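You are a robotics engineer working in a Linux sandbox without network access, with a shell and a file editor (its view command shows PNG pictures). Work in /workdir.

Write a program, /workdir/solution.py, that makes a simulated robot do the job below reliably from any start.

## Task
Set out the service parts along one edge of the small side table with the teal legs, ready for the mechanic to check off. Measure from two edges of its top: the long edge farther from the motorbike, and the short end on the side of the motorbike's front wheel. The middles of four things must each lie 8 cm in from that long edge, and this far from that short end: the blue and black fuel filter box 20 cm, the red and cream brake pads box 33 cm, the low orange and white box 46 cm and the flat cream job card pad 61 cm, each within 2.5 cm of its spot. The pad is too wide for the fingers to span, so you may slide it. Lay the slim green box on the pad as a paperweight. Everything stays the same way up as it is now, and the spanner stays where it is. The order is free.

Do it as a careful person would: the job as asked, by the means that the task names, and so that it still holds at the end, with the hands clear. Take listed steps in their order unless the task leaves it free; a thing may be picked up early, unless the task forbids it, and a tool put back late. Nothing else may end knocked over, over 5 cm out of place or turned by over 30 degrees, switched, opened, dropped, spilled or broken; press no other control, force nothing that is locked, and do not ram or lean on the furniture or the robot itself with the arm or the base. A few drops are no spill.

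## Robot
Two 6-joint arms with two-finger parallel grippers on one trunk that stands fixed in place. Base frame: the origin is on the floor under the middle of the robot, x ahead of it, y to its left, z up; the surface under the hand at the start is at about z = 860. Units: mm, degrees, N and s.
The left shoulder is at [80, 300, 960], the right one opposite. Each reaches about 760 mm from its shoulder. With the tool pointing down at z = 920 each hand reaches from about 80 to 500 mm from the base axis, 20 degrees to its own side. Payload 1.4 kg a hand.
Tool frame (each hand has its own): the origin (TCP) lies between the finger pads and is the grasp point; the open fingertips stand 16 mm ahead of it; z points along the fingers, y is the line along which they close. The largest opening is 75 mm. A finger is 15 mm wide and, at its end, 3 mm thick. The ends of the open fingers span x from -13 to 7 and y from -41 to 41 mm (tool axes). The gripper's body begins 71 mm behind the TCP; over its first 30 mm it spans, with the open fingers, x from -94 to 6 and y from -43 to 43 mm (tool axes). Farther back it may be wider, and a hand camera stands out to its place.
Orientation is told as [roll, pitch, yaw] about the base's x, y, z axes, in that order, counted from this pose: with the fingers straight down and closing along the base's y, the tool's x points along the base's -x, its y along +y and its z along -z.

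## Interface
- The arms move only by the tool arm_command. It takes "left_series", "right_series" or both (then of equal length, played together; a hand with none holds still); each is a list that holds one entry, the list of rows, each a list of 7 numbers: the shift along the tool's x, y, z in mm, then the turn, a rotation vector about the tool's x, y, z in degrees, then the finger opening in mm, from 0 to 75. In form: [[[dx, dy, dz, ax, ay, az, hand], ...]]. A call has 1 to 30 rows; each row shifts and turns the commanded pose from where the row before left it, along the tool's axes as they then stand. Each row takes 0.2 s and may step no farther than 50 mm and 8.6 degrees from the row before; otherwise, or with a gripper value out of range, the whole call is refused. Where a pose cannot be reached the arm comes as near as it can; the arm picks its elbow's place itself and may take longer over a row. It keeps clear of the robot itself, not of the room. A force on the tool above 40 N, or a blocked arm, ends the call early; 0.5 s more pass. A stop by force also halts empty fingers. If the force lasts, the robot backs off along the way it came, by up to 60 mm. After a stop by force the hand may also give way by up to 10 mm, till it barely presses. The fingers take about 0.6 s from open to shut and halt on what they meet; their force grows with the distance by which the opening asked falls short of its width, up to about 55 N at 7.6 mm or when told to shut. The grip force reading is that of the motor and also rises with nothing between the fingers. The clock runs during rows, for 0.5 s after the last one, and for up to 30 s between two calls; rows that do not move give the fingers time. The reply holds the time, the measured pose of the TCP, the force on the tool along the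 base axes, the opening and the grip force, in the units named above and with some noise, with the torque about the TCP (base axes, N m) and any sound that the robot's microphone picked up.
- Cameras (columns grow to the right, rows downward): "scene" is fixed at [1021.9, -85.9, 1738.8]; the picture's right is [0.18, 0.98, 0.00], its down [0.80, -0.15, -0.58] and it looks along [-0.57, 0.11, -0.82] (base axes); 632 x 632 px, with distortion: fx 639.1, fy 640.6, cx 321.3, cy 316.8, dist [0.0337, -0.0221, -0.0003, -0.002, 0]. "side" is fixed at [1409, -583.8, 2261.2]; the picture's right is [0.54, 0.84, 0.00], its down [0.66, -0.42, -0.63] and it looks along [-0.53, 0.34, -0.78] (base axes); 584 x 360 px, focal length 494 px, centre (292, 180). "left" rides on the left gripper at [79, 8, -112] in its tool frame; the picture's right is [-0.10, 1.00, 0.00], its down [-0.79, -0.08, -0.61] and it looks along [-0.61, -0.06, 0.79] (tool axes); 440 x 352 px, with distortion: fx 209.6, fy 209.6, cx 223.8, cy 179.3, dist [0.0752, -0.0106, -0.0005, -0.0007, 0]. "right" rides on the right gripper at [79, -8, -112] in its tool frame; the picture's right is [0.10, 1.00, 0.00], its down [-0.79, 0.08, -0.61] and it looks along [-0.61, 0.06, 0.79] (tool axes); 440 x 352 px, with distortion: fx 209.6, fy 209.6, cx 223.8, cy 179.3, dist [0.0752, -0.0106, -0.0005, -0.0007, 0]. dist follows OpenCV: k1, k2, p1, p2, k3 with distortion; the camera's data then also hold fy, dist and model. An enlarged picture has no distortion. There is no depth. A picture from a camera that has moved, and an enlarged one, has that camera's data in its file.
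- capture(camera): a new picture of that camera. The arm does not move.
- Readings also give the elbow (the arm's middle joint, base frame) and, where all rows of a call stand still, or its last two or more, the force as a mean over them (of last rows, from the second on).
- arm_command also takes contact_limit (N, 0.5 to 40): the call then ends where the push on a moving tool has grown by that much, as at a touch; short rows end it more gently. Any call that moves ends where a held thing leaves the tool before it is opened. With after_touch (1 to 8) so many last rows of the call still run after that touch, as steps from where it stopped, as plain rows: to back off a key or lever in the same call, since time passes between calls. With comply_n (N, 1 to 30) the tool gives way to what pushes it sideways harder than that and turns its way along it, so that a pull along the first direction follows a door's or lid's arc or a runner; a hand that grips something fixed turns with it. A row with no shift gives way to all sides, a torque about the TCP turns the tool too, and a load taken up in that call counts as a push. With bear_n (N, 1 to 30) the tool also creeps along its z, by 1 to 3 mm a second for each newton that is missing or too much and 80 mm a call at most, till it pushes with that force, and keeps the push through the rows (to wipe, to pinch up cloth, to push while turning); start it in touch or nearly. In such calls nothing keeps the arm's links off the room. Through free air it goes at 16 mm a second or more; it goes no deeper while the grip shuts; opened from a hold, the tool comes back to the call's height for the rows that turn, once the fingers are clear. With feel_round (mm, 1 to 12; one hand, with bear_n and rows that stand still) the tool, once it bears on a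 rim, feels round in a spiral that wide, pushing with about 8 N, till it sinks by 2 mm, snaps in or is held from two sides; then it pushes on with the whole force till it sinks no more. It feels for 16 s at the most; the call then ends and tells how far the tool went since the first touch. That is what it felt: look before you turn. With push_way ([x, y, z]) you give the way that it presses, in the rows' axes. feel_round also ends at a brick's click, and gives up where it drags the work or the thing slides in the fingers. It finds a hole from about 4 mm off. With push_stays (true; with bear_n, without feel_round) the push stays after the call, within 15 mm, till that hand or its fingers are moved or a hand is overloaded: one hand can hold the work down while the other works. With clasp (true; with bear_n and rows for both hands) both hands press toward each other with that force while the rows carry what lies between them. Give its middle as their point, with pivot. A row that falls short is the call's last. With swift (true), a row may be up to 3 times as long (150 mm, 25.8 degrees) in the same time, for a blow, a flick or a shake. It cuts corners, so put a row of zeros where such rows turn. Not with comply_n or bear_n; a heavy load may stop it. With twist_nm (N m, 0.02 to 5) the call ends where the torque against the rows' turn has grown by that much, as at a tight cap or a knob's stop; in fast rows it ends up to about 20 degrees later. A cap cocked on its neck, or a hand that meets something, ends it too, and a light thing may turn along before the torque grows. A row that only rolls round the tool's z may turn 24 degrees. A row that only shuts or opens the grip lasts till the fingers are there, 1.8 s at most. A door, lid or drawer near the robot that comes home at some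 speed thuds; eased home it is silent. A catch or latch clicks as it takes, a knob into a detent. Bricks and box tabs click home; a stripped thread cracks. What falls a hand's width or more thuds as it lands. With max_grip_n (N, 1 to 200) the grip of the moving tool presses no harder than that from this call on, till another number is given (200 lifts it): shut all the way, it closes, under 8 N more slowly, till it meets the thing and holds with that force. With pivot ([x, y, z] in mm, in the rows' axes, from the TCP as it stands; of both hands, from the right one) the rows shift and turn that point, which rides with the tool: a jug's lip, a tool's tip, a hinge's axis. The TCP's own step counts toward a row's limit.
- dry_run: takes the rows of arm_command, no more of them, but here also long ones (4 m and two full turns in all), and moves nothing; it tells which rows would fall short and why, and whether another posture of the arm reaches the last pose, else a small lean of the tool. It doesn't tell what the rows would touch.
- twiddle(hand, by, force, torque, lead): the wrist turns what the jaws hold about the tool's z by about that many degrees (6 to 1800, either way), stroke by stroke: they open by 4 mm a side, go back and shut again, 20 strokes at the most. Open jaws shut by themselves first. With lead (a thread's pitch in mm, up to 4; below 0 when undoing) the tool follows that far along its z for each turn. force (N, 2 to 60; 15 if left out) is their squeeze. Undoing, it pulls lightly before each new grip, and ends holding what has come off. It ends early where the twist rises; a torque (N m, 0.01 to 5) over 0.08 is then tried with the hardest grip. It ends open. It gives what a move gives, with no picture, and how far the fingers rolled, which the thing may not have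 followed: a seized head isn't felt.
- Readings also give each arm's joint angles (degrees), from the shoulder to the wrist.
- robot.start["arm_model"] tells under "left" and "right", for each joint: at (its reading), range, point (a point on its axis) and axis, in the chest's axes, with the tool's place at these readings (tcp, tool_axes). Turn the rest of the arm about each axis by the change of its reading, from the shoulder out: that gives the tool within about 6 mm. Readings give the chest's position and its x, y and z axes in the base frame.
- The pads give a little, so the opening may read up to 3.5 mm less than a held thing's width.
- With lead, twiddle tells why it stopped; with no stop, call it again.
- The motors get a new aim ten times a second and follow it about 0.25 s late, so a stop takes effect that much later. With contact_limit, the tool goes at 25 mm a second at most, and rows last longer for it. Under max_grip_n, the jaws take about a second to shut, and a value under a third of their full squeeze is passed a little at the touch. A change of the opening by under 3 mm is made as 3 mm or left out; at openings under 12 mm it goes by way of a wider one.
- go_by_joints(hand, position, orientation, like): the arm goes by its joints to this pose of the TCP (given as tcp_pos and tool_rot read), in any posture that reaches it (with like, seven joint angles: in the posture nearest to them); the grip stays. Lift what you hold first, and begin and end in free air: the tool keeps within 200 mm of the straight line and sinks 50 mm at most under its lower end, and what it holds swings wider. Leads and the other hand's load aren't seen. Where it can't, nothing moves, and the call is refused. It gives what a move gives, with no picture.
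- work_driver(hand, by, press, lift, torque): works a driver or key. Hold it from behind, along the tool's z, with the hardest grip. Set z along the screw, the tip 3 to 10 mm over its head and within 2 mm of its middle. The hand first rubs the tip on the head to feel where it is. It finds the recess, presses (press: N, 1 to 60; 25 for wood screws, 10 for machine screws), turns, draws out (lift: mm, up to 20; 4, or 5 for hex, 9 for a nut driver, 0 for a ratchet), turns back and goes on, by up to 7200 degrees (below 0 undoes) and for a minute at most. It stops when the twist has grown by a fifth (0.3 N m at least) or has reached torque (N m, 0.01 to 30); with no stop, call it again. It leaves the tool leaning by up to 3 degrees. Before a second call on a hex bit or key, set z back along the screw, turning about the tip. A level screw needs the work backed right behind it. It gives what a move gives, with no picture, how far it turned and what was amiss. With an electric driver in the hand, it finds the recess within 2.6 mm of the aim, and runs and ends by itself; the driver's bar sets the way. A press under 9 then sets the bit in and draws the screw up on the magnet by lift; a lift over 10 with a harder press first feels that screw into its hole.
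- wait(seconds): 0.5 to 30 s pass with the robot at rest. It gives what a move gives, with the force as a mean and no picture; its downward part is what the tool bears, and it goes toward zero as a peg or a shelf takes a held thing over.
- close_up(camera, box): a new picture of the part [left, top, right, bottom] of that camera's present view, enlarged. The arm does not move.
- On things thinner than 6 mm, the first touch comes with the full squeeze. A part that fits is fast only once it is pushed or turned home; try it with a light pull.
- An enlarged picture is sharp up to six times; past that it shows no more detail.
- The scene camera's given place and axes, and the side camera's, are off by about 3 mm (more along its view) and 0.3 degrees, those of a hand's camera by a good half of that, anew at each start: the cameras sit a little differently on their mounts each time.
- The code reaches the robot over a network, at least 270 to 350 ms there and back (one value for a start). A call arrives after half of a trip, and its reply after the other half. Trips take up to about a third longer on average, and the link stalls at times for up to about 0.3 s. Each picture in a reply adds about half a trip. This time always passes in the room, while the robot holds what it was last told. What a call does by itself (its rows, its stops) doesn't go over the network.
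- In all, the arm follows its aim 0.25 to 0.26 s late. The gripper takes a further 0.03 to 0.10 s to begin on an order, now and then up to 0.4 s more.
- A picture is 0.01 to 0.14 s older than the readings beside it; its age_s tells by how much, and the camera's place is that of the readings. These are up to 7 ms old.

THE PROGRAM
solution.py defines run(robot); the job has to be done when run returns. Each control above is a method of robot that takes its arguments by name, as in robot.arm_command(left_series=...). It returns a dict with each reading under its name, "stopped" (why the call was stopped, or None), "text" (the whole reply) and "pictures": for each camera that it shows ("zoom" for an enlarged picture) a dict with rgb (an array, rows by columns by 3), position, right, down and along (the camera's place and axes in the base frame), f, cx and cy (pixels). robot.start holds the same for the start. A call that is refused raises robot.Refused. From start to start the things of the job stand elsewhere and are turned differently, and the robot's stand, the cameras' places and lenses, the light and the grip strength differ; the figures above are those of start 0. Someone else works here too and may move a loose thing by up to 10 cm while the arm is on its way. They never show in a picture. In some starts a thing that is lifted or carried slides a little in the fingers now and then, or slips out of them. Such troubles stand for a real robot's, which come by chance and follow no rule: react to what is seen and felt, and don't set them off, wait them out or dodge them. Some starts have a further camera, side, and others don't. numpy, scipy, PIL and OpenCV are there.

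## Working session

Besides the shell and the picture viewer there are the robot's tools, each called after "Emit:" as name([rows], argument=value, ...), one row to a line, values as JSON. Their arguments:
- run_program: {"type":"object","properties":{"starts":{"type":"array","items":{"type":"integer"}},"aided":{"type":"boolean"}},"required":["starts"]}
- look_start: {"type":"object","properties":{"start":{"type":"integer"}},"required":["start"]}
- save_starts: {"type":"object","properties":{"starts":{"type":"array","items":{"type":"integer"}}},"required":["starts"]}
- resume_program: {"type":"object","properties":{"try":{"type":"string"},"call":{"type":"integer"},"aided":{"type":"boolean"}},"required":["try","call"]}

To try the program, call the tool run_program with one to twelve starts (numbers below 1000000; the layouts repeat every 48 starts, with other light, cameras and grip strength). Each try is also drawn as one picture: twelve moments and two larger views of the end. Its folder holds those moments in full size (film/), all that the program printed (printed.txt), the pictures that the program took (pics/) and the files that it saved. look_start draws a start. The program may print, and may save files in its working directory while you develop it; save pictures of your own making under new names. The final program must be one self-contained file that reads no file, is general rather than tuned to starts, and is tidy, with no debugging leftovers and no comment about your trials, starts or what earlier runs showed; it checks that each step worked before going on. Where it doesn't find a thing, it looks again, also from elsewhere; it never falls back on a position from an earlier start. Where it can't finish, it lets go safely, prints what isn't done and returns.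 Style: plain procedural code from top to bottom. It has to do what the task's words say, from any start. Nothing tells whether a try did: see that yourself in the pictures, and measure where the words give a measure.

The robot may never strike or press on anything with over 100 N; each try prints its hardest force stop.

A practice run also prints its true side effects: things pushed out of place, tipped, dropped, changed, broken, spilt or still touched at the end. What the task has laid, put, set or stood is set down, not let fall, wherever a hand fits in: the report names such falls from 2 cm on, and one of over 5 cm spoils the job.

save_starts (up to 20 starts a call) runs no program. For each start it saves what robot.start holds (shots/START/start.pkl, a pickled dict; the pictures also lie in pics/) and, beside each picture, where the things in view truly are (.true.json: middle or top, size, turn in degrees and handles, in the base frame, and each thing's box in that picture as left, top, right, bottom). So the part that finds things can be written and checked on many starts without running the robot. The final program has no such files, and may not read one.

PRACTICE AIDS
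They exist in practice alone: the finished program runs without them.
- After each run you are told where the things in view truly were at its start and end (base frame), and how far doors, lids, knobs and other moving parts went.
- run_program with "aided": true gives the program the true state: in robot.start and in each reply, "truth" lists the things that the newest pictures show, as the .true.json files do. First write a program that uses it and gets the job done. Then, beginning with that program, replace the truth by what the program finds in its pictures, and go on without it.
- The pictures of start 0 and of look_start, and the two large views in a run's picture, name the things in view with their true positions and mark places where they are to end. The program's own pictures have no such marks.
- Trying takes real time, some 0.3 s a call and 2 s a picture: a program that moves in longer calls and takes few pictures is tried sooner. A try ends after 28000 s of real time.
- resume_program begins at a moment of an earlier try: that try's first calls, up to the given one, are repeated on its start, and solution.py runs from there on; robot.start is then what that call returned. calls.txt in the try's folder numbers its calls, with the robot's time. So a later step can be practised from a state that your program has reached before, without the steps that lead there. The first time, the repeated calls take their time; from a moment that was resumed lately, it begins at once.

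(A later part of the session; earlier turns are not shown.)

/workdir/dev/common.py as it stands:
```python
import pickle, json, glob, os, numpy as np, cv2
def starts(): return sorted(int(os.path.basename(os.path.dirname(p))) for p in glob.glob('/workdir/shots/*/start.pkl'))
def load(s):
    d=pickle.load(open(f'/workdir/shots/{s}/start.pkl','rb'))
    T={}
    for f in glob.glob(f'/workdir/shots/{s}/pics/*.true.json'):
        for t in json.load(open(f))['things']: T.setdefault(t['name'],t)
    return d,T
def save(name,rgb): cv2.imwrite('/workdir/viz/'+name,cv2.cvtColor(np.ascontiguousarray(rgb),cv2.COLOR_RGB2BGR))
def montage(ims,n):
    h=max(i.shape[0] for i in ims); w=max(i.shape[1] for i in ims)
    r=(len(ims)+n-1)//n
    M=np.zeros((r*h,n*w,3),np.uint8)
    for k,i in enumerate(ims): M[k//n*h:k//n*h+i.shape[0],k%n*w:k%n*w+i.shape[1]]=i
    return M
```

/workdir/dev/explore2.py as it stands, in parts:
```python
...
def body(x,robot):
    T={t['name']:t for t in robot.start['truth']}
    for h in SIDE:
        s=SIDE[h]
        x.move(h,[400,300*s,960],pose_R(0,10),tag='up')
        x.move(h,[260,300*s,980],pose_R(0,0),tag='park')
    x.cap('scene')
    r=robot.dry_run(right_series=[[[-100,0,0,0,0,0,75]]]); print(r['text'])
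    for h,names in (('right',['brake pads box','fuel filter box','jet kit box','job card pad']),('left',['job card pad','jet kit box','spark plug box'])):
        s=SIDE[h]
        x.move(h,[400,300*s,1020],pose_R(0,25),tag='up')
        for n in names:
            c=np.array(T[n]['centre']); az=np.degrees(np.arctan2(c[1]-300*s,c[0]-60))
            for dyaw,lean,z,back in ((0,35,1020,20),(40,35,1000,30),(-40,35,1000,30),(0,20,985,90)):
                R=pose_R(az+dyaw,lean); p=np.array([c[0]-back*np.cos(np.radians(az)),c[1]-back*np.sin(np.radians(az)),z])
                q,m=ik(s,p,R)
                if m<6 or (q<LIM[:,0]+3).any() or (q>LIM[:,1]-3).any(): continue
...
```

```bash
cd /workdir; ls runs/005_start0; grep -E "cmd|row" runs/005_start0/printed.txt | cut -c1-170 | sed 's/ None//' | head -62
```

```text
calls.txt
film
film.png
log.pkl
pics
printed.txt
solution.py
up left cmd [400. 300. 960.] err [-2.   0.6 -6.2] rot [ 0.1  0.9 -0.2] dq [ 0.04  0.48  0.81 -0.39  0.06  0.24] F [-0.4, -0.7, -2.7] 1.5 []
park left cmd [260. 300. 980.] err [1.4 1.  1. ] rot [ 0.1 -0.1 -0.2] dq [ 0.13  0.21 -0.43  0.12  0.1   0.33] F [2.2, 0.3, 0.6] 3.8 []
up right cmd [ 400. -300.  960.] err [-0.3 -1.  -5.5] rot [-0.3  0.6  0. ] dq [-0.02  0.56  0.54 -0.5  -0.28 -0.11] F [-0.6, -0.4, -1.6] 5.6 []
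park right cmd [ 260. -300.  980.] err [3.2 0.1 0.2] rot [-0.1 -0.2 -0. ] dq [ 0.09  0.52 -0.54 -0.18 -0.1   0.09] F [2.3, -0.2, 1.2] 7.8 []
every row is in reach
up right cmd [ 400. -300. 1020.] err [-3.2  0.  -1.6] rot [ 0.   0.4 -0.2] dq [ 0.02 -0.37  0.65  0.12 -0.09  0.2 ] F [-2.4, 0.0, -2.0] 10.8 []
brake right cmd [ 550.  -294.2 1020. ] err [-1.7 -0.9  1.8] rot [-0.2 -0.2 -0.1] dq [-0.04 -0.6   0.55 -0.15 -0.16 -0.05] F [4.8, -0.5, 2.5] 13.2 []
brake right cmd [ 540.  -294.4 1000. ] err [-0.8  0.5  2.8] rot [-0.1 -0.4 -0.3] dq [ 0.11 -0.65  0.47 -0.34 -0.27  0.37] F [-1.2, 0.7, -0.6] 16.1 []
brake right cmd [ 540.  -294.4 1000. ] err [-0.7 -0.7  1.6] rot [ 0.  -0.1  0.2] dq [-0.1  -0.37  0.26 -0.13  0.12 -0.29] F [-5.2, -1.5, -3.3] 20.4 []
brake right cmd [ 480.  -295.1  985. ] err [ 2.  -0.2 -3.8] rot [-0.3  0.1 -0.2] dq [ 0.09  0.51  0.11 -0.53 -0.36  0.15] F [2.6, 0.8, 1.1] 23.6 []
fuel  right cmd [ 577.7 -156.3 1020. ] err [-3.   0.2  5.5] rot [ 0.2 -0.2 -0.3] dq [ 0.11 -0.96  0.47  0.19 -0.1   0.42] F [-6.8, -2.7, -3.5] 26.4 []
fuel  right cmd [ 568.1 -159.  1000. ] err [-1.9  1.2  3. ] rot [-0.3 -0.3 -0.5] dq [ 0.35 -1.09  1.29 -0.67 -0.71  0.64] F [-4.8, -1.1, -2.2] 29.4 []
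fuel  right cmd [ 568.1 -159.  1000. ] err [-1.  -0.3  3.1] rot [ 0.1 -0.2  0.5] dq [-0.03 -0.89  0.99 -0.57  0.22 -0.53] F [-4.3, -2.9, -2.4] 33.6 []
fuel  right cmd [ 510.3 -175.1  985. ] err [ 0.1  0.2 -5.4] rot [-0.3  0.6  0.1] dq [ 0.05  0.67  0.04 -0.01 -0.09 -0.04] F [6.1, 1.0, 2.8] 36.8 []
jet k right cmd [438.6   1.9 985. ] err [-1.   0.   4.5] rot [ 0.3 -0.2 -0. ] dq [ 0.05 -0.3  -0.5   0.5   0.06  0.11] F [0.6, 0.7, 0.5] 39.9 []
job c right cmd [ 367.4  -12.7 1020. ] err [ 1.   0.2 -1.9] rot [-0.2  0.6  0. ] dq [-0.2   0.7  -0.64  0.54  0.32 -0.03] F [3.6, 3.1, 1.7] 42.2 []
job c right cmd [ 360.1  -19.5 1000. ] err [-1.4 -1.2  0.3] rot [-0.  -0.2 -0.3] dq [ 0.06 -0.6   0.7  -0.34 -0.25  0.29] F [-4.1, -1.9, -1.4] 45.1 []
job c right cmd [ 360.1  -19.5 1000. ] err [-1.3 -1.1  0.7] rot [0.2 0.1 0.1] dq [-0.08 -0.49  0.45 -0.09  0.3  -0.06] F [-2.1, -4.4, -2.5] 49.4 []
job c right cmd [316.3 -60.5 985. ] err [-0.3  0.2 -2. ] rot [-0.4  0.2 -0.1] dq [ 0.15  0.35 -0.01  0.06 -0.27  0.21] F [1.1, 2.8, 0.2] 52.6 []
up right cmd [ 400. -300. 1020.] err [-1.5 -0.4 -0.8] rot [-0.5  0.2 -0.3] dq [ 0.2  -0.16  0.3   0.06 -0.63  0.28] F [-2.4, 1.0, -0.8] 56.3 []
down right cmd [ 400. -300.  930.] err [-0.8  0.   2. ] rot [-0.2 -0.3 -0. ] dq [ 0.09 -0.53  0.25 -0.03 -0.2   0.09] F [-4.8, 0.5, -0.7] 58.3 []
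step right cmd [ 400. -300.  900.] err [1.4 0.  3.3] rot [-0.2 -0.6 -0. ] dq [ 0.09 -0.42 -0.24  0.07 -0.2   0.09] F [1.9, -0.5, 2.1] 60.0 []
step right cmd [ 400. -300.  897.] err [1.5 0.  3.7] rot [-0.2 -0.5 -0. ] dq [ 0.09 -0.33 -0.45  0.29 -0.2   0.09] F [-2.2, 0.3, 1.5] 61.0 []
step right cmd [ 400. -300.  894.] err [ 0.8 -0.2  3.5] rot [-0.2 -0.6 -0. ] dq [ 0.06 -0.58 -0.06  0.04 -0.2   0.06] F [0.9, -0.4, 1.4] 62.1 []
step right cmd [ 400. -300.  891.] err [ 1.4 -0.2  4.3] rot [-0.2 -0.6 -0. ] dq [ 0.06 -0.5  -0.37  0.27 -0.2   0.06] F [-0.6, 0.9, 1.0] 63.1 []
step right cmd [ 400. -300.  888.] err [ 1.1 -0.3  4.2] rot [-0.2 -0.6 -0. ] dq [ 0.04 -0.57 -0.24  0.21 -0.2   0.04] F [0.9, 1.3, 1.6] 64.1 []
step right cmd [ 400. -300.  885.] err [0.5 0.2 4.5] rot [-0.2 -0.6  0.1] dq [ 0.13 -0.72 -0.09  0.21 -0.2   0.03] F [-0.8, -0.5, 1.7] 65.2 []
step right cmd [ 400. -300.  882.] err [1.4 0.3 4.1] rot [-0.2 -0.5  0.1] dq [ 0.14 -0.42 -0.42  0.35 -0.2   0.04] F [-0.2, 0.2, 0.6] 66.2 []
step right cmd [ 400. -300.  879.] err [ 1.5 -0.3  4.7] rot [-0.2 -0.5 -0. ] dq [ 0.04 -0.45 -0.53  0.48 -0.2   0.04] F [-0.7, -0.5, 1.5] 67.2 []
step right cmd [ 400. -300.  876.] err [ 1.7 -0.6  4. ] rot [-0.2 -0.5 -0. ] dq [-0.   -0.37 -0.48  0.35 -0.2  -0.  ] F [-3.5, 0.3, 1.2] 68.2 []
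step right cmd [ 400. -300.  873.] err [1.8 0.  4.2] rot [-0.2 -0.6 -0. ] dq [ 0.09 -0.47 -0.4   0.27 -0.2   0.09] F [-0.2, 0.2, 1.7] 69.2 []
step right cmd [ 400. -300.  870.] err [2.2 0.1 6.2] rot [-0.2 -0.7 -0. ] dq [ 0.1  -0.62 -0.67  0.59 -0.2   0.1 ] F [3.2, 0.5, 4.5] 70.3 []
step right cmd [ 400. -300.  867.] err [2.2 0.1 9.1] rot [-0.2 -0.7 -0. ] dq [ 0.1  -0.83 -1.04  1.17 -0.2   0.1 ] F [1.8, 0.2, 5.5] 71.3 []
step right cmd [ 400. -300.  864.] err [ 2.2  0.1 11.8] rot [ 0.  -0.7  0. ] dq [ 0.01 -1.03 -1.38  1.72 -0.    0.01] F [4.9, 0.5, 7.2] 72.3 []
step right cmd [ 400. -300.  900.] err [-2.7  0.1 -6.8] rot [ 0.1  1.2 -0. ] dq [-0.03  0.91  0.46 -0.17  0.1  -0.03] F [0.3, -0.5, -1.6] 74.2 []
side right cmd [ 400. -298.  900.] err [-2.2 -0.9 -6. ] rot [0.1 1.1 0.1] dq [-0.17  0.88  0.3  -0.08  0.1  -0.27] F [0.7, -1.0, -1.8] 75.3 []
side right cmd [ 400. -296.  900.] err [-2.3 -0.9 -5.6] rot [0.1 1.1 0.1] dq [-0.17  0.83  0.28 -0.01  0.11 -0.27] F [-0.1, -1.1, -2.4] 76.3 []
side right cmd [ 400. -294.  900.] err [-2.3 -0.9 -5.4] rot [0.1 1.1 0.1] dq [-0.17  0.82  0.25  0.03  0.11 -0.27] F [0.0, -0.2, -1.5] 77.3 []
side right cmd [ 400. -292.  900.] err [-2.  -1.  -5.6] rot [ 0.1  1.  -0. ] dq [-0.19  0.8   0.31 -0.11  0.12 -0.19] F [-0.8, -1.1, -1.9] 78.3 []
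side right cmd [ 400. -290.  900.] err [-2.  -2.1 -5.5] rot [ 0.1  1.  -0. ] dq [-0.36  0.79  0.3  -0.09  0.12 -0.36] F [0.1, -0.4, -1.4] 79.4 []
side right cmd [ 400. -292.  900.] err [-2.  -0.4 -5.4] rot [ 0.1  1.  -0. ] dq [-0.11  0.79  0.27 -0.06  0.12 -0.11] F [0.7, 0.2, -1.4] 80.4 []
side right cmd [ 400. -294.  900.] err [-1.9  0.2 -5.3] rot [ 0.1  1.  -0.2] dq [-0.04  0.81  0.22 -0.03  0.12  0.16] F [0.2, 0.5, -1.9] 81.4 []
side right cmd [ 400. -296.  900.] err [-1.9  1.1 -5.1] rot [ 0.1  1.  -0.1] dq [0.11 0.8  0.19 0.01 0.11 0.21] F [-0.3, 0.2, -1.3] 82.5 []
side right cmd [ 400. -298.  900.] err [-1.5  1.4 -4.9] rot [ 0.1  0.9 -0.1] dq [ 0.15  0.78  0.15 -0.03  0.11  0.25] F [-0.3, 0.4, -0.4] 83.5 []
side right cmd [ 400. -300.  900.] err [-1.6  1.5 -4.9] rot [ 0.1  0.9 -0.1] dq [ 0.17  0.76  0.18 -0.04  0.1   0.27] F [2.5, -0.2, -0.7] 84.5 []
up right cmd [ 400. -300.  930.] err [-2.3  1.3 -5.7] rot [ 0.1  0.9 -0.1] dq [ 0.14  0.51  0.72 -0.34  0.1   0.24] F [-0.6, 0.1, -0.9] 85.9 []
park right cmd [ 260. -300.  980.] err [ 4.   1.4 -1.2] rot [ 0.1 -0.2  0. ] dq [ 0.26  0.69 -0.38 -0.51  0.1   0.26] F [3.0, 0.4, 1.8] 88.2 []
up left cmd [ 400.  300. 1020.] err [-4.3  0.   0. ] rot [-0.2  0.4 -0.1] dq [ 0.11 -0.56  0.48  0.48 -0.25  0.1 ] F [-3.5, -0.4, -1.8] 90.4 []
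job c left cmd [ 367.3   14.6 1020. ] err [-0.5  3.   1.3] rot [0.1 0.1 0.6] dq [ 0.2  -0.34  0.02  0.52  0.22 -0.31] F [-3.0, 3.3, -2.1] 93.8 []
job c left cmd [ 360.    21.4 1000. ] err [-0.7  1.7  1.6] rot [-0.2  0.1 -0.3] dq [ 0.21 -0.52  0.29  0.   -0.41  0.45] F [-0.5, 1.3, -0.4] 96.7 []
job c left cmd [ 360.    21.4 1000. ] err [-1.   0.1  2. ] rot [-0.3 -0.2 -0. ] dq [-0.04 -0.48  0.26 -0.14 -0.08 -0.08] F [-4.3, 1.3, -2.1] 101.0 []
job c left cmd [316.   62.2 985. ] err [ 2.4 -0.5 -1.1] rot [-0.2  0.1 -0.2] dq [ 0.31  0.37 -0.15 -0.31 -0.35  0.41] F [3.3, -1.4, -1.0] 104.1 []
jet k left cmd [ 491.4   67.5 1020. ] err [-1.4  0.5  3. ] rot [ 0.1 -0.3 -0.8] dq [-0.01 -0.47  0.08  0.18 -0.26  0.79] F [-9.0, 4.0, -5.2] 107.3 []
jet k left cmd [ 482.6   72.2 1000. ] err [-0.4  2.2  3.6] rot [-0.2 -0.1 -0.1] dq [ 0.26 -0.62  0.19  0.04 -0.28  0.35] F [-6.8, 5.8, -4.1] 110.1 []
jet k left cmd [ 482.6   72.2 1000. ] err [-1.5  0.4  2.8] rot [-0.1 -0.3  0.2] dq [-0.06 -0.73  0.58 -0.26  0.15 -0.24] F [-7.3, 1.6, -4.6] 114.5 []
jet k left cmd [429.8 100.7 985. ] err [ 3.3 -0.3 -3.6] rot [-0.2  0.4 -0.1] dq [ 0.35  0.9  -0.5  -0.19 -0.51  0.3 ] F [3.3, -2.4, -0.2] 117.5 []
spark left cmd [554.2 267.  985. ] err [-0.5  0.6  1.1] rot [-0.  -0.4 -0.6] dq [ 0.09 -1.14  1.91 -1.17 -0.23  0.63] F [-11.8, 0.3, -4.8] 120.9 []
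up left cmd [ 400.  300. 1020.] err [0.7 0.  1. ] rot [-0.1  0.3 -0.1] dq [ 0.06  0.46 -0.78  0.62 -0.17  0.15] F [5.7, 0.4, 3.2] 123.8 []
down left cmd [400. 300. 930.] err [-3.1  0.   1.2] rot [-0.  -0.5 -0.1] dq [-0.01 -1.22  1.4  -0.68 -0.    0.09] F [-5.1, 0.8, -1.7] 125.8 []
touch left cmd [400. 300. 850.] err [-0.9 -0.3 26.6] rot [-0.  -0.2 -0.1] dq [-0.06 -2.4  -2.79  5.   -0.    0.04] F [-3.2, 0.4, -1.1] stopped in row 15 (left hand): the 
stopped in row 15 (left hand): the force on the tool changed by as much as was asked; the commanded pose now lies on the row's line, as far along as the tool got
still left cmd [399.1 299.7 876.6] err [-0.5  0.2  0.2] rot [ 0.   0.  -0.1] dq [ 0.02 -0.12  0.13 -0.01  0.    0.12] F [-3.9, -0.9, -0.3] 131.3 ['left_mean force: [
```

```bash
cd /workdir/dev; cat >> common.py <<'E'
def project(pic,P):
    d=np.asarray(P,float)-pic['position']; z=d@pic['along']; x=d@pic['right']/z; y=d@pic['down']/z
    if 'dist' in pic:
        k1,k2,p1,p2,k3=pic['dist']; r2=x*x+y*y; g=1+k1*r2+k2*r2*r2+k3*r2**3
        x,y=x*g+2*p1*x*y+p2*(r2+2*x*x),y*g+p1*(r2+2*y*y)+2*p2*x*y
    return np.stack([pic['cx']+pic['f']*x,pic['cy']+pic.get('fy',pic['f'])*y],-1),z
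def truth_boxes(T):
    B=[]
    for n,t in T.items():
        if 'centre' in t: B.append((np.array(t['centre'][:2]+[t['foot_top_z'][0]+t['size'][2]/2]),t['yaw'],np.array(t['size'])))
        else: B.append((np.array(t['top'])-[0,0,15],t['yaw'],np.array([800,420,30.])))
    return B
def draw_boxes(pic,B,scale=1,col=(255,0,255)):
    im=cv2.resize(pic['rgb'],None,fx=scale,fy=scale,interpolation=cv2.INTER_CUBIC)
    for c,yaw,sz in B:
        a=np.radians(yaw); R=np.array([[np.cos(a),-np.sin(a),0],[np.sin(a),np.cos(a),0],[0,0,1]])
        for ax in range(3):
            for s1 in (-1,1):
                for s2 in (-1,1):
                    P=np.zeros((40,3)); P[:,ax]=np.linspace(-1,1,40); P[:,(ax+1)%3]=s1; P[:,(ax+2)%3]=s2
                    cl=(pic['position']-c)@R
                    if not (cl[(ax+1)%3]*s1>sz[(ax+1)%3]/2 or cl[(ax+2)%3]*s2>sz[(ax+2)%3]/2): continue
                    W=(P*sz/2)@R.T+c; uv,z=project(pic,W); d=W-pic['position']; ok=z>0.5*np.linalg.norm(d,axis=1)
                    if ok.sum()>1: cv2.polylines(im,[np.round(((uv[ok]+.5)*scale-.5)*16).astype(np.int32)],False,col,1,cv2.LINE_AA,4)
    return im
E
python3 - <<'E'
from common import *
ims=[]
for s in (0,1):
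    L=pickle.load(open(f'/workdir/runs/005_start{s}/log.pkl','rb'))
    d,T=load(s); B=truth_boxes(T)
    k=0
    for tag,r,cmd in L:
        for c,p in r['pictures'].items():
            if c in('left','right') and tag=='cap':
                k+=1
                if k%2: ims.append(draw_boxes(p,B))
print(len(ims)); save('a.png',montage(ims[:16],4))
E
```

```text
24
```

View /workdir/viz/a.png

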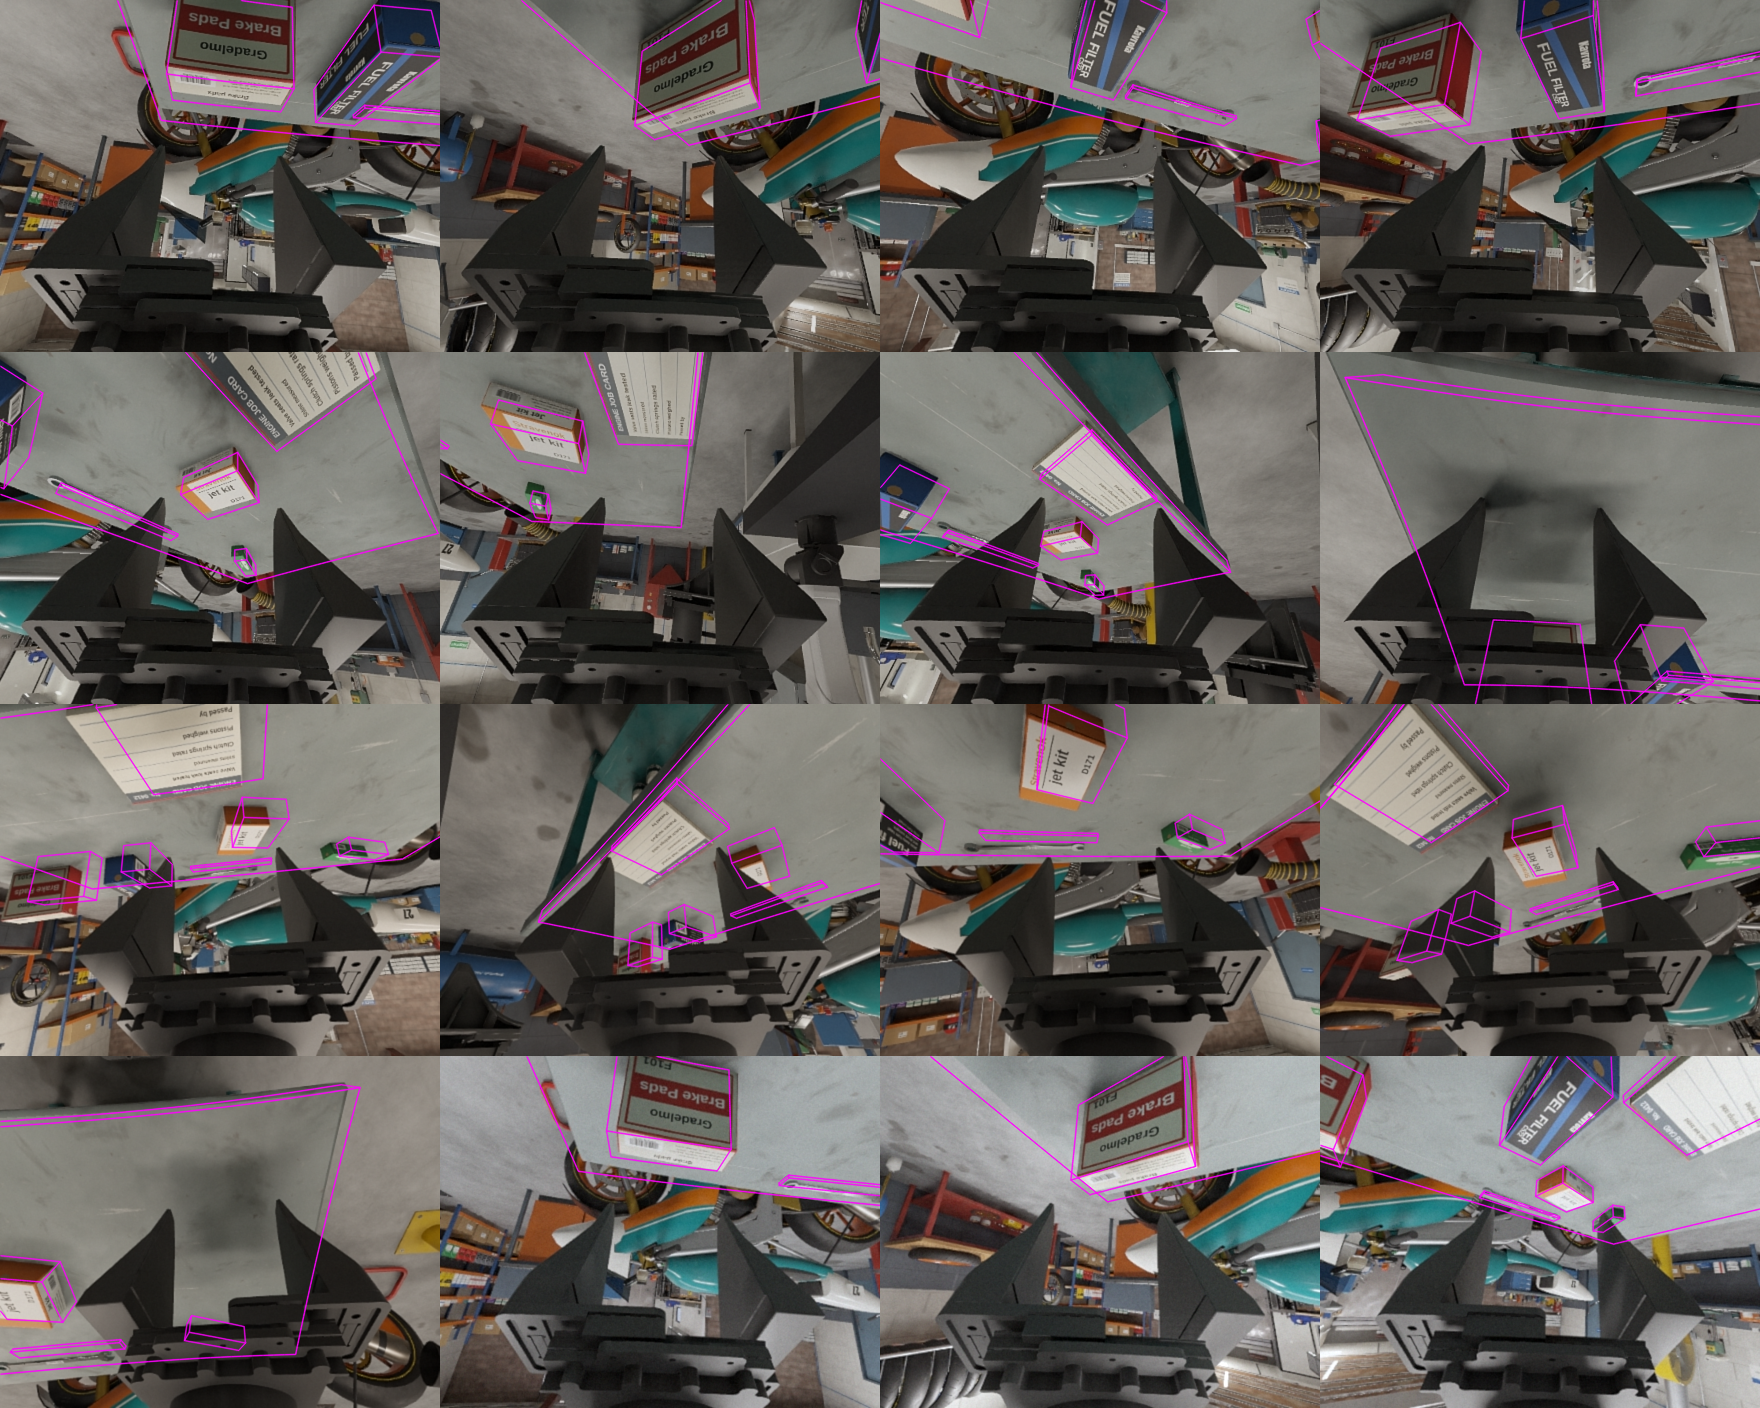

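```bash
cd /workdir/dev; cat >> common.py <<'E'
def rays(pic):
    h,w=pic['rgb'].shape[:2]; u,v=np.meshgrid(np.arange(w,dtype=float),np.arange(h,dtype=float))
    K=np.array([[pic['f'],0,pic['cx']],[0,pic.get('fy',pic['f']),pic['cy']],[0,0,1]])
    xy=cv2.undistortPoints(np.stack([u,v],-1).reshape(-1,1,2),K,np.array(pic.get('dist',np.zeros(5)),float)).reshape(h,w,2)
    return xy[...,:1]*pic['right']+xy[...,1:]*pic['down']+pic['along']
def table_mask(pic,T,inset=20):
    d=rays(pic); t=(860-pic['position'][2])/np.minimum(d[...,2],-1e-6); P=pic['position']+d*t[...,None]
    tb=T['side table top']; a=np.radians(tb['yaw']); q=P[...,:2]-tb['top'][:2]
    return (np.abs(q@[np.cos(a),np.sin(a)])<400-inset)&(np.abs(q@[-np.sin(a),np.cos(a)])<210-inset)
E
python3 - <<'E'
from common import *
ims=[]
for s in starts():
    d,T=load(s); p=d['pictures']['scene']; m=table_mask(p,T)
    ref=np.median(p['rgb'][m],0)
    if s%3==0: print(s,ref,end='; ')
    if s in (33,4,11,34):
        ys,xs=np.nonzero(m); cy,cx=int(ys.mean()),int(xs.mean()); sl=(slice(max(0,cy-170),cy+170),slice(max(0,cx-250),cx+250))
        n=(cv2.GaussianBlur(p['rgb'].astype(np.float32),(0,0),0.7)+8)/(ref+8)
        ims.append(np.clip(n*150,0,255).astype(np.uint8)[sl])
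        l=np.log(n); ch=l-l.mean(-1,keepdims=True)
        ims.append(np.clip(128+ch*800,0,255).astype(np.uint8)[sl])
save('a.png',montage(ims,4))
E
```

```text
0 [151. 153. 145.]; 3 [151. 156. 151.]; 6 [147. 151. 142.]; 9 [155. 154. 147.]; 12 [156. 152. 143.]; 15 [164. 165. 154.]; 18 [152. 157. 154.]; 21 [171. 173. 164.]; 24 [175. 174. 166.]; 27 [184. 190. 187.]; 30 [163. 164. 150.]; 33 [187. 144. 113.]; 39 [173. 185. 182.]; 
```

View /workdir/viz/a.png

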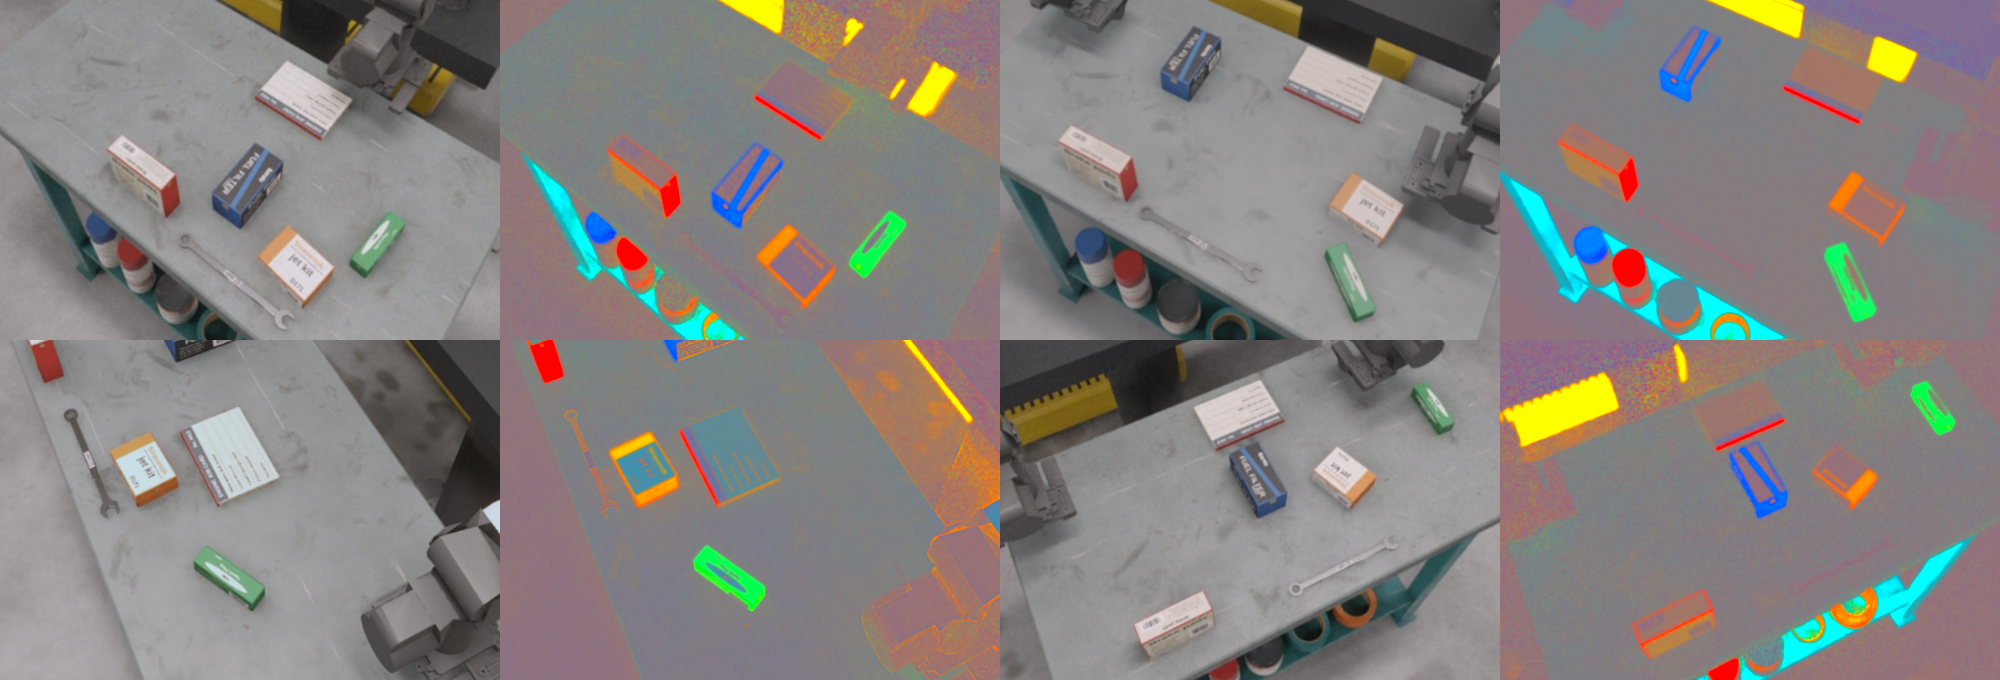

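```bash
cd /workdir/dev; cat > v1.py <<'E'
import numpy as np, cv2
from scipy.spatial.transform import Rotation
TOP=860.0
SIZE={'table':(800,420,30),'fuel':(100,50,50),'brake':(100,30,85),'jet':(80,60,30),'pad':(127,90,9),'green':(90,26,26),'spanner':(184,23,5)}
SIZE={k:np.array(v,float) for k,v in SIZE.items()}
NAMES={'side table top':'table','fuel filter box':'fuel','brake pads box':'brake','jet kit box':'jet','job card pad':'pad','spark plug box':'green','12 mm spanner':'spanner'}
def world_of(T):
    W={}
    for n,t in T.items():
        if 'centre' in t: W[NAMES[n]]=np.array([*t['centre'][:2],t['foot_top_z'][0]+SIZE[NAMES[n]][2]/2,t['yaw']])
        else: W['table']=np.array([*t['top'][:2],845,t['yaw']])
    return W
def spin(yaw):
    a=np.radians(yaw); c,s=np.cos(a),np.sin(a); o=np.zeros_like(c)
    return np.stack([np.stack([c,-s,o],-1),np.stack([s,c,o],-1),np.stack([o,o,o+1],-1)],-2)
def turn(v): return Rotation.from_rotvec(v,degrees=True).as_matrix()
def make_view(pic):
    K=np.array([[pic['f'],0,pic['cx']],[0,pic.get('fy',pic['f']),pic['cy']],[0,0,1]])
    d=np.array(pic.get('dist',np.zeros(5)),float)
    h,w=pic['rgb'].shape[:2]
    mx,my=cv2.initUndistortRectifyMap(K,d,None,K,(w,h),cv2.CV_32FC1)
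    rgb=cv2.remap(pic['rgb'],mx,my,cv2.INTER_CUBIC,borderMode=cv2.BORDER_REPLICATE)
    ok=(mx>1)&(my>1)&(mx<w-2)&(my<h-2)
    R=Rotation.from_matrix(np.stack([pic['right'],pic['down'],pic['along']],1)).as_matrix()
    return dict(K=K,R=R,p=np.array(pic['position'],float),rgb=rgb,log=np.log(cv2.GaussianBlur(rgb.astype(np.float32),(0,0),0.7)+12),free=ok)
def proj(v,P):
    q=(P-v['p'])@v['R']@v['K'].T
    return q[...,:2]/np.maximum(q[...,2:],1),q[...,2]
def outline(v,P,grow=0):
    m=np.zeros(v['free'].shape,np.uint8)
    uv,z=proj(v,P)
    if (z>10).sum()>2:
        hull=cv2.convexHull(np.round(uv[z>10]).astype(np.int32)); cv2.fillConvexPoly(m,hull,1)
        if grow: cv2.polylines(m,[hull],True,1,2*grow)
    return m>0
CUBE=np.array([[x,y,z] for x in(-.5,.5) for y in(-.5,.5) for z in(-.5,.5)])
def corners(n,b): return (CUBE*SIZE[n])@spin(b[3]).T+b[:3]
def hand_parts(gap,cam_y=8):
    parts=[]
    for s in(-1,1):
        g=gap/2
        parts.append([[x,s*(g+t),z] for x,z,th in((6,16,2),(-5,16,2),(-60,-38,12),(7,-52,25),(7,-63,25),(-60,-63,25)) for t in(0,th)])
        parts.append([[x,s*(g+t),z] for x,z,th in((-60,-38,12),(-94,-48,20),(-94,-63,25),(-60,-63,25)) for t in(0,th)])
    w=max(43,gap/2+25)
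    parts.append(CUBE*[100,2*w,8]+[-44,0,-63])
    parts.append(CUBE*[100,88,20]+[-44,0,-75])
    parts.append(CUBE*[60,60,80]+[-44,0,-125])
    return [np.array(p,float) for p in parts]
def hidden(eye,P,n,b):
    Q=spin(b[3]); e=(eye-b[:3])@Q; d=(P-eye)@Q; d=np.where(np.abs(d)<1e-6,1e-6,d); h=SIZE[n]/2+2
    t1,t2=(-h-e)/d,(h-e)/d
    a,c=np.minimum(t1,t2).max(1),np.maximum(t1,t2).min(1)
    return (a<c)&(a<1)&(c>0)
def edge_points(v,W,n,spacing=5):
    b=W[n]; Q=spin(b[3]); h=SIZE[n]/2; eye=(v['p']-b[:3])@Q; P=[];D=[];S=[]
    for k in range(3):
        i,j=(k+1)%3,(k+2)%3
        for si in(-1,1):
            for sj in(-1,1):
                seen=int(si*eye[i]>h[i])+int(sj*eye[j]>h[j])
                if not seen: continue
                t=np.arange(-h[k]+2,h[k]-1.9,1.0); q=np.zeros((len(t),3)); q[:,k]=t; q[:,i]=si*h[i]; q[:,j]=sj*h[j]
                q=q@Q.T+b[:3]; uv,z=proj(v,q); H,Wd=v['free'].shape
                ok=(z>20)&(uv[:,0]>0)&(uv[:,1]>0)&(uv[:,0]<Wd-1)&(uv[:,1]<H-1)
                if ok.sum()<2: continue
                q,uv=q[ok],uv[ok]; _,idx=np.unique(np.linalg.norm(uv-uv[0],axis=1)//spacing,return_index=True)
                P.append(q[idx]); D.append(np.tile(Q[:,k],(len(idx),1))); S.append(np.full(len(idx),seen))
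    if not P: return np.zeros((0,3)),np.zeros((0,3)),np.zeros(0)
    P,D,S=np.concatenate(P),np.concatenate(D),np.concatenate(S)
    uv=np.round(proj(v,P)[0]).astype(int); ok=v['free'][uv[:,1],uv[:,0]]
    for m in W:
        if m not in(n,'table'): ok&=~hidden(v['p'],P,m,W[m])
    return P[ok],D[ok],S[ok]
def find_edges(v,P,D,reach):
    uv,z=proj(v,P); t=proj(v,P+D)[0]-uv; t/=np.linalg.norm(t,axis=1,keepdims=True)+1e-9; n=np.stack([-t[:,1],t[:,0]],1)
    s=np.arange(-reach-2,reach+2.1,0.5)
    prof=0
    for a in(-2,0,2):
        g=(uv[:,None]+a*t[:,None]+s[None,:,None]*n[:,None]).astype(np.float32)
        prof=prof+cv2.remap(v['log'],g[...,0],g[...,1],cv2.INTER_LINEAR,borderMode=cv2.BORDER_REPLICATE)/3
    d=prof[:,4:]-prof[:,:-4]; m=d.mean(2,keepdims=True)
    g=np.sqrt(3*((d-m)**2).sum(2)+m[...,0]**2); s=s[2:-2]
    mid=g[:,1:-1]; peak=(mid>=g[:,:-2])&(mid>g[:,2:])
    off=s[1:-1]+0.25*(g[:,:-2]-g[:,2:])/np.minimum(g[:,:-2]-2*mid+g[:,2:],-1e-6)
    st=peak*mid**2/(mid**2+0.07**2)
    sc=st*np.exp(-2*(s[1:-1]/reach)**2); k=sc.argmax(1); r=np.arange(len(P))
    M=v['K']@v['R'].T
    G=(n@M[:2]-(n*uv).sum(1,keepdims=True)*M[2])/z[:,None]
    return np.where(sc[r,k]>0,off[r,k],0),st[r,k],G,uv,n
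def moved(v,x,pivot):
    Q=turn(x[:3]); return {**v,'R':Q@v['R'],'p':Q@(v['p']-pivot)+pivot+x[3:6]}
def fit(v0,W0,names,pivot,sig_cam,sig_box,x0=None,reaches=(6,6,4,4,3,3,2,2)):
    sig=np.concatenate([sig_cam]+[sig_box]*len(names)).astype(float); x=np.zeros(len(sig))
    if x0 is not None: x[:6]=x0
    for reach in reaches:
        v=moved(v0,x,pivot); W={**W0,**{n:W0[n]+np.insert(x[6+3*k:9+3*k],2,0) for k,n in enumerate(names)}}
        J=[];E=[];S=[];I=[]
        for k,n in enumerate(names):
            P,D,_=edge_points(v,W,n)
            if not len(P): continue
            e,s,G,_,_=find_edges(v,P,D,reach); j=np.zeros((len(P),len(x)))
            j[:,:3]=-np.radians(np.cross(P-pivot-x[3:6],G)); j[:,3:6]=-G; j[:,6+3*k:8+3*k]=G[:,:2]; j[:,8+3*k]=np.radians(np.cross(P-W[n][:3],G)[:,2])
            J.append(j);E.append(e);S.append(s);I+=[k]*len(P)
        J,E,S,I=np.concatenate(J),np.concatenate(E),np.concatenate(S),np.array(I); dx=np.zeros(len(x))
        for it in range(6):
            w=S/(1+((E-J@dx)/(reach/4))**2)/1.0**2
            H=J.T@(J*w[:,None])+np.diag(sig**-2); dx=np.linalg.solve(H,J.T@(w*E)-x/sig**2)
        x+=dx
    v=moved(v0,x,pivot); W={**W0,**{n:W0[n]+np.insert(x[6+3*k:9+3*k],2,0) for k,n in enumerate(names)}}
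    good=S*(np.abs(E-J@dx)<1)
    return v,W,x,np.linalg.inv(H),{n:(int((I==k).sum()),round(float(good[I==k].mean()),2)) for k,n in enumerate(names) if (I==k).any()}
def draw(v,W,scale=1):
    im=cv2.resize(v['rgb'],None,fx=scale,fy=scale,interpolation=cv2.INTER_CUBIC)
    fr=cv2.resize(v['free'].astype(np.uint8),None,fx=scale,fy=scale,interpolation=cv2.INTER_NEAREST)
    cv2.drawContours(im,cv2.findContours(fr,cv2.RETR_LIST,cv2.CHAIN_APPROX_NONE)[0],-1,(0,255,255),1)
    for n in W:
        P,_,_=edge_points(v,W,n,3)
        for u in proj(v,P)[0]: cv2.circle(im,tuple(np.round(((u+.5)*scale-.5)).astype(int).tolist()),0,(255,0,255),-1)
    return im
E
cat > t1.py <<'E'
from common import *
from v1 import *
from kin import rot_of
np.set_printoptions(precision=1,suppress=True,linewidth=200)
out=[];ims=[]
for s in starts():
    d,T=load(s); W=world_of(T)
    for c in ('scene','side'):
        v=make_view(d['pictures'][c]); names=[n for n in W if n!='spanner']
        v2,W2,x,C,q=fit(v,W,names,v['p'],[.3,.3,.3,4,4,4],[.4,.4,.4],reaches=(8,8,6,6,4,4,3,3,2,2))
        if c=='scene' and s<12: print(s,c,x[:6],q)
        out.append((s,c,v2,W2))
        if s in(11,33) and c=='scene': ims.append(draw(v2,W2,1.5))
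pickle.dump(out,open('scenefits.pkl','wb'))
save('a.png',montage(ims,2))
E
python3 t1.py
```

```text
0 scene [ 0.1 -0.5  0.2 -5.2  0.5 -1.2] {'pad': (75, 0.95), 'table': (412, 0.34), 'jet': (46, 0.82), 'green': (52, 0.77), 'fuel': (68, 0.63), 'brake': (74, 0.86)}
1 scene [ 0.1 -0.1 -0.1  1.  -8.4  6.7] {'pad': (68, 0.46), 'table': (427, 0.73), 'jet': (57, 0.32), 'green': (45, 0.53), 'fuel': (63, 0.48), 'brake': (77, 0.54)}
2 scene [-0.2  0.1 -0.8  7.2  0.2  5.4] {'pad': (75, 0.47), 'table': (421, 0.75), 'jet': (53, 0.41), 'green': (56, 0.23), 'fuel': (67, 0.47), 'brake': (69, 0.5)}
3 scene [-0.4 -0.1 -0.7 -1.8 -4.7 12.6] {'pad': (78, 0.44), 'table': (415, 0.41), 'jet': (53, 0.11), 'green': (39, 0.1), 'fuel': (67, 0.5), 'brake': (67, 0.55)}
4 scene [ 0.1 -0.4  0.2 -7.2  3.9  2.7] {'pad': (80, 0.89), 'table': (339, 0.38), 'jet': (70, 0.7), 'green': (54, 0.82), 'fuel': (71, 0.73), 'brake': (70, 0.77)}
5 scene [ 0.1 -0.3 -0.4 -3.5 -1.4  2.4] {'pad': (87, 0.92), 'table': (365, 0.29), 'jet': (60, 0.82), 'green': (48, 0.65), 'fuel': (89, 0.83), 'brake': (70, 0.78)}
6 scene [ 0.2 -0.3 -0.2  0.3 -0.5 -0.7] {'pad': (69, 0.92), 'table': (454, 0.51), 'jet': (60, 0.69), 'green': (43, 0.66), 'fuel': (79, 0.59), 'brake': (78, 0.62)}
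7 scene [ 0.3 -0.4 -0.3 -3.1 -0.3  3.3] {'pad': (73, 0.83), 'table': (374, 0.3), 'jet': (57, 0.8), 'green': (52, 0.64), 'fuel': (66, 0.72), 'brake': (67, 0.7)}
8 scene [ 0.  -0.2 -0.5 -6.3 -1.   6.8] {'pad': (81, 0.86), 'table': (451, 0.47), 'jet': (59, 0.64), 'green': (51, 0.7), 'fuel': (82, 0.65), 'brake': (88, 0.67)}
9 scene [ 0.1 -0.3 -0.2 -2.4 -1.8  7.5] {'pad': (76, 0.84), 'table': (385, 0.35), 'jet': (66, 0.63), 'green': (54, 0.7), 'fuel': (64, 0.67), 'brake': (64, 0.59)}
10 scene [-0.1  0.2  0.1  8.  -0.5  7.3] {'pad': (70, 0.97), 'table': (392, 0.69), 'jet': (62, 0.59), 'green': (58, 0.65), 'fuel': (69, 0.64), 'brake': (73, 0.43)}
11 scene [-0.  -0.6  0.1  1.1 -0.   5.9] {'pad': (83, 0.76), 'table': (342, 0.31), 'jet': (67, 0.69), 'green': (62, 0.84), 'fuel': (63, 0.75), 'brake': (71, 0.55)}
```

View /workdir/viz/a.png

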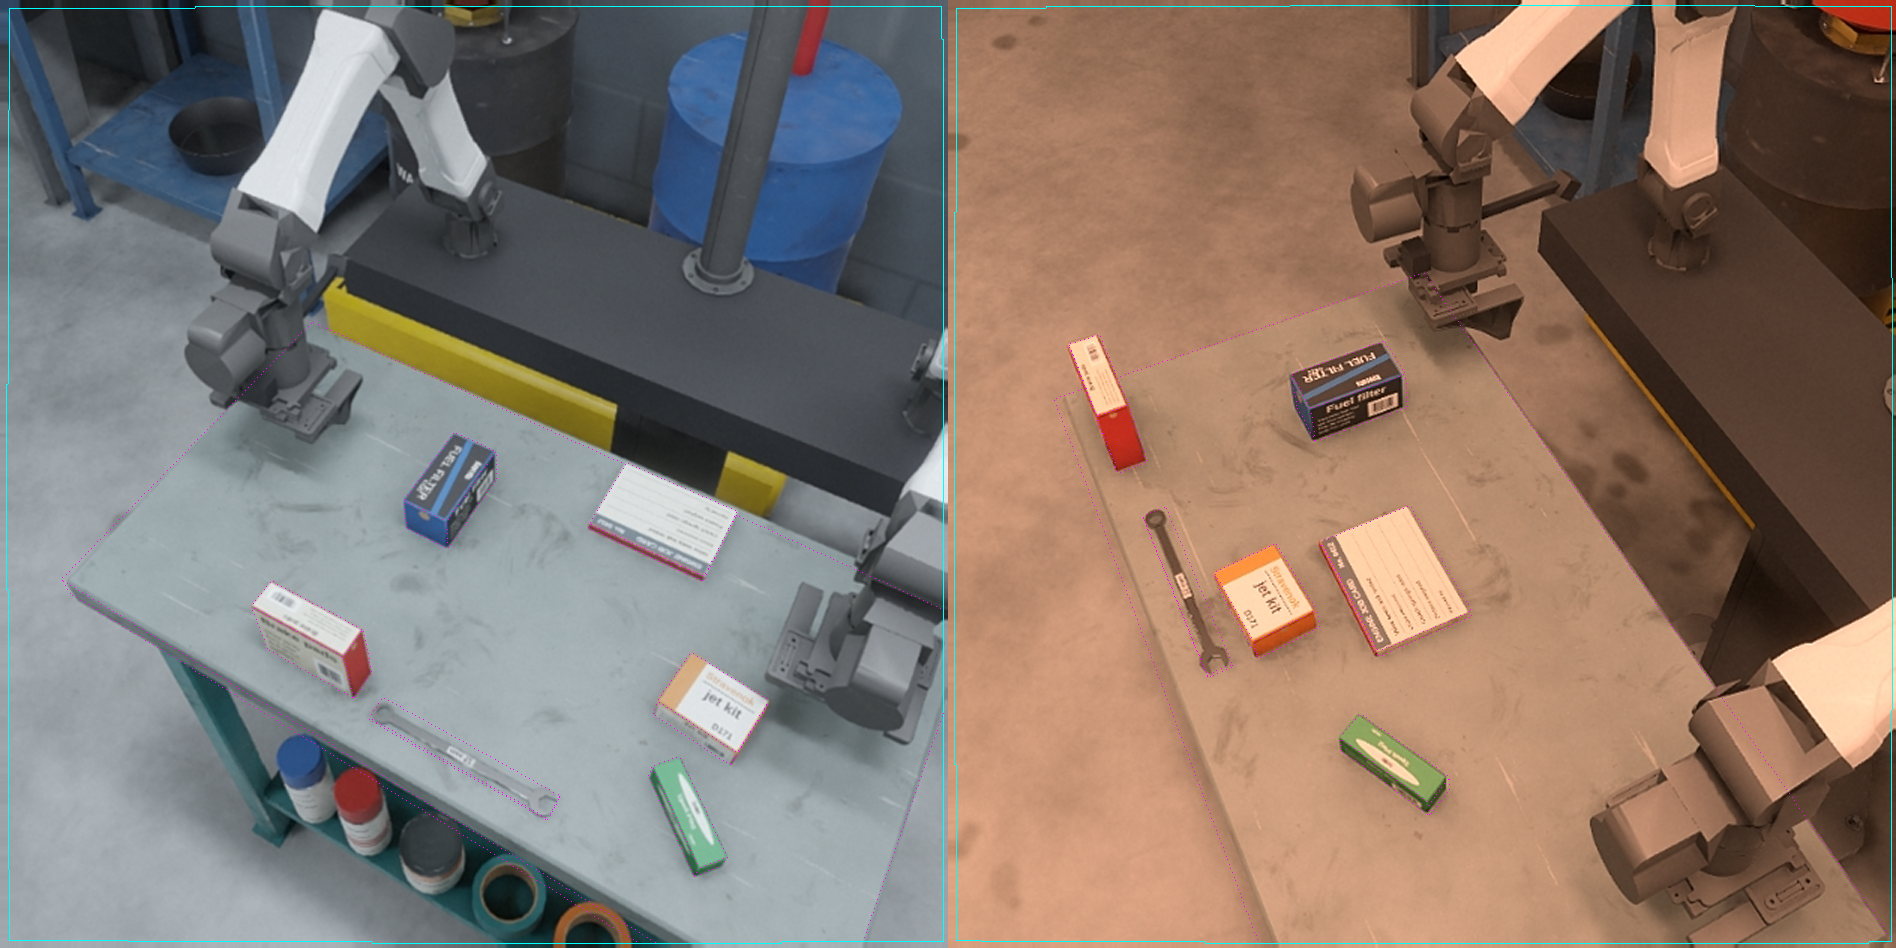

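```bash
cd /workdir/dev; cat > t2.py <<'E'
from common import *
from v1 import *
np.set_printoptions(precision=1,suppress=True,linewidth=200)
res={k:[] for k in range(4)}; prof={k:[] for k in range(4)}
for s in starts():
    d,T=load(s); W=world_of(T)
    for c in ('scene',):
        v=make_view(d['pictures'][c]); names=[n for n in W if n not in('spanner','table')]
        v2,W2,x,C,q=fit(v,W,names,v['p'],[.3,.3,.3,3,3,3],[.4,.4,.4],reaches=(8,8,6,6,4,4,3,3,2,2))
        if min(a[1] for a in q.values())<0.5: continue
        b=W['table']; Q=spin(b[3]); eye=(v2['p']-b[:3])@Q
        for k,(ax,sg) in enumerate([(0,1),(0,-1),(1,1),(1,-1)]):
            o=np.arange(-15,10,0.5); t=np.linspace(-.45,.45,100)*SIZE['table'][1-ax]
            P=np.zeros((100,len(o),3)); P[...,2]=15; P[...,ax]=sg*(SIZE['table'][ax]/2+o); P[...,1-ax]=t[:,None]
            uv=proj(v2,P@Q.T+b[:3])[0].astype(np.float32); ok=((uv>3)&(uv<628)).all((1,2))
            if ok.sum()<30: continue
            pr=cv2.remap(v['log'],uv[...,0],uv[...,1],cv2.INTER_LINEAR)[ok]
            g=np.median(np.linalg.norm(pr[:,2:]-pr[:,:-2],axis=2),0)
            res[k].append(o[1:-1][g.argmax()])
for k in res: print(k,np.median(res[k]),np.array(res[k]))
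E
python3 t2.py
```

```text
0 -3.0 [-4.  -4.  -4.5 -3.  -2.5 -4.5 -2.5 -3.  -5.   0.  -3.  -3.5 -2.   2.  -3.   0.  -2.5  1.  -3.   0.  -2.5 -3.  -2.  -2.  -1.  -3.  -5.  -5.  -3.  -1.5 -3.5 -3.  -5.  -2.  -3.5]
1 -1.5 [-2.5  3.5 -0.5  0.5 -3.   1.   2.  -1.   1.5 -5.5 -5.  -0.5  2.  -4.5 -1.5 -4.5 -3.5 -2.5  2.  -2.   0.5  7.5 -3.  -1.5 -1.  -2.5  9.  -4.5  2.5  1.  -3.   6.  -2.  -2.  -3.5 -2.5  2. ]
2 7.0 [9.  9.  8.  5.  8.  5.  7.5 8.  7.  6.5 7.  9.  6.  7.  6.  8.  7.5 6.5 7.  7.  5.5 7.  8.5 7.  8.  7.  5.5 7.5 6.5 7.  8.  6.  7.5 8.  7.  7.  9. ]
3 -7.5 [  1.    0.   -9.   -8.   -2.  -13.5  -1.5  -8.5  -2.   -9.   -7.   -0.5 -13.   -8.   -7.   -8.   -7.5 -10.5   3.5  -7.  -10.   -7.5  -7.   -7.   -7.   -6.5  -8.5  -9.5  -9.  -13.5  -7.  -13.5 -12.5
  -2.   -8.5  -7.5 -10. ]
```

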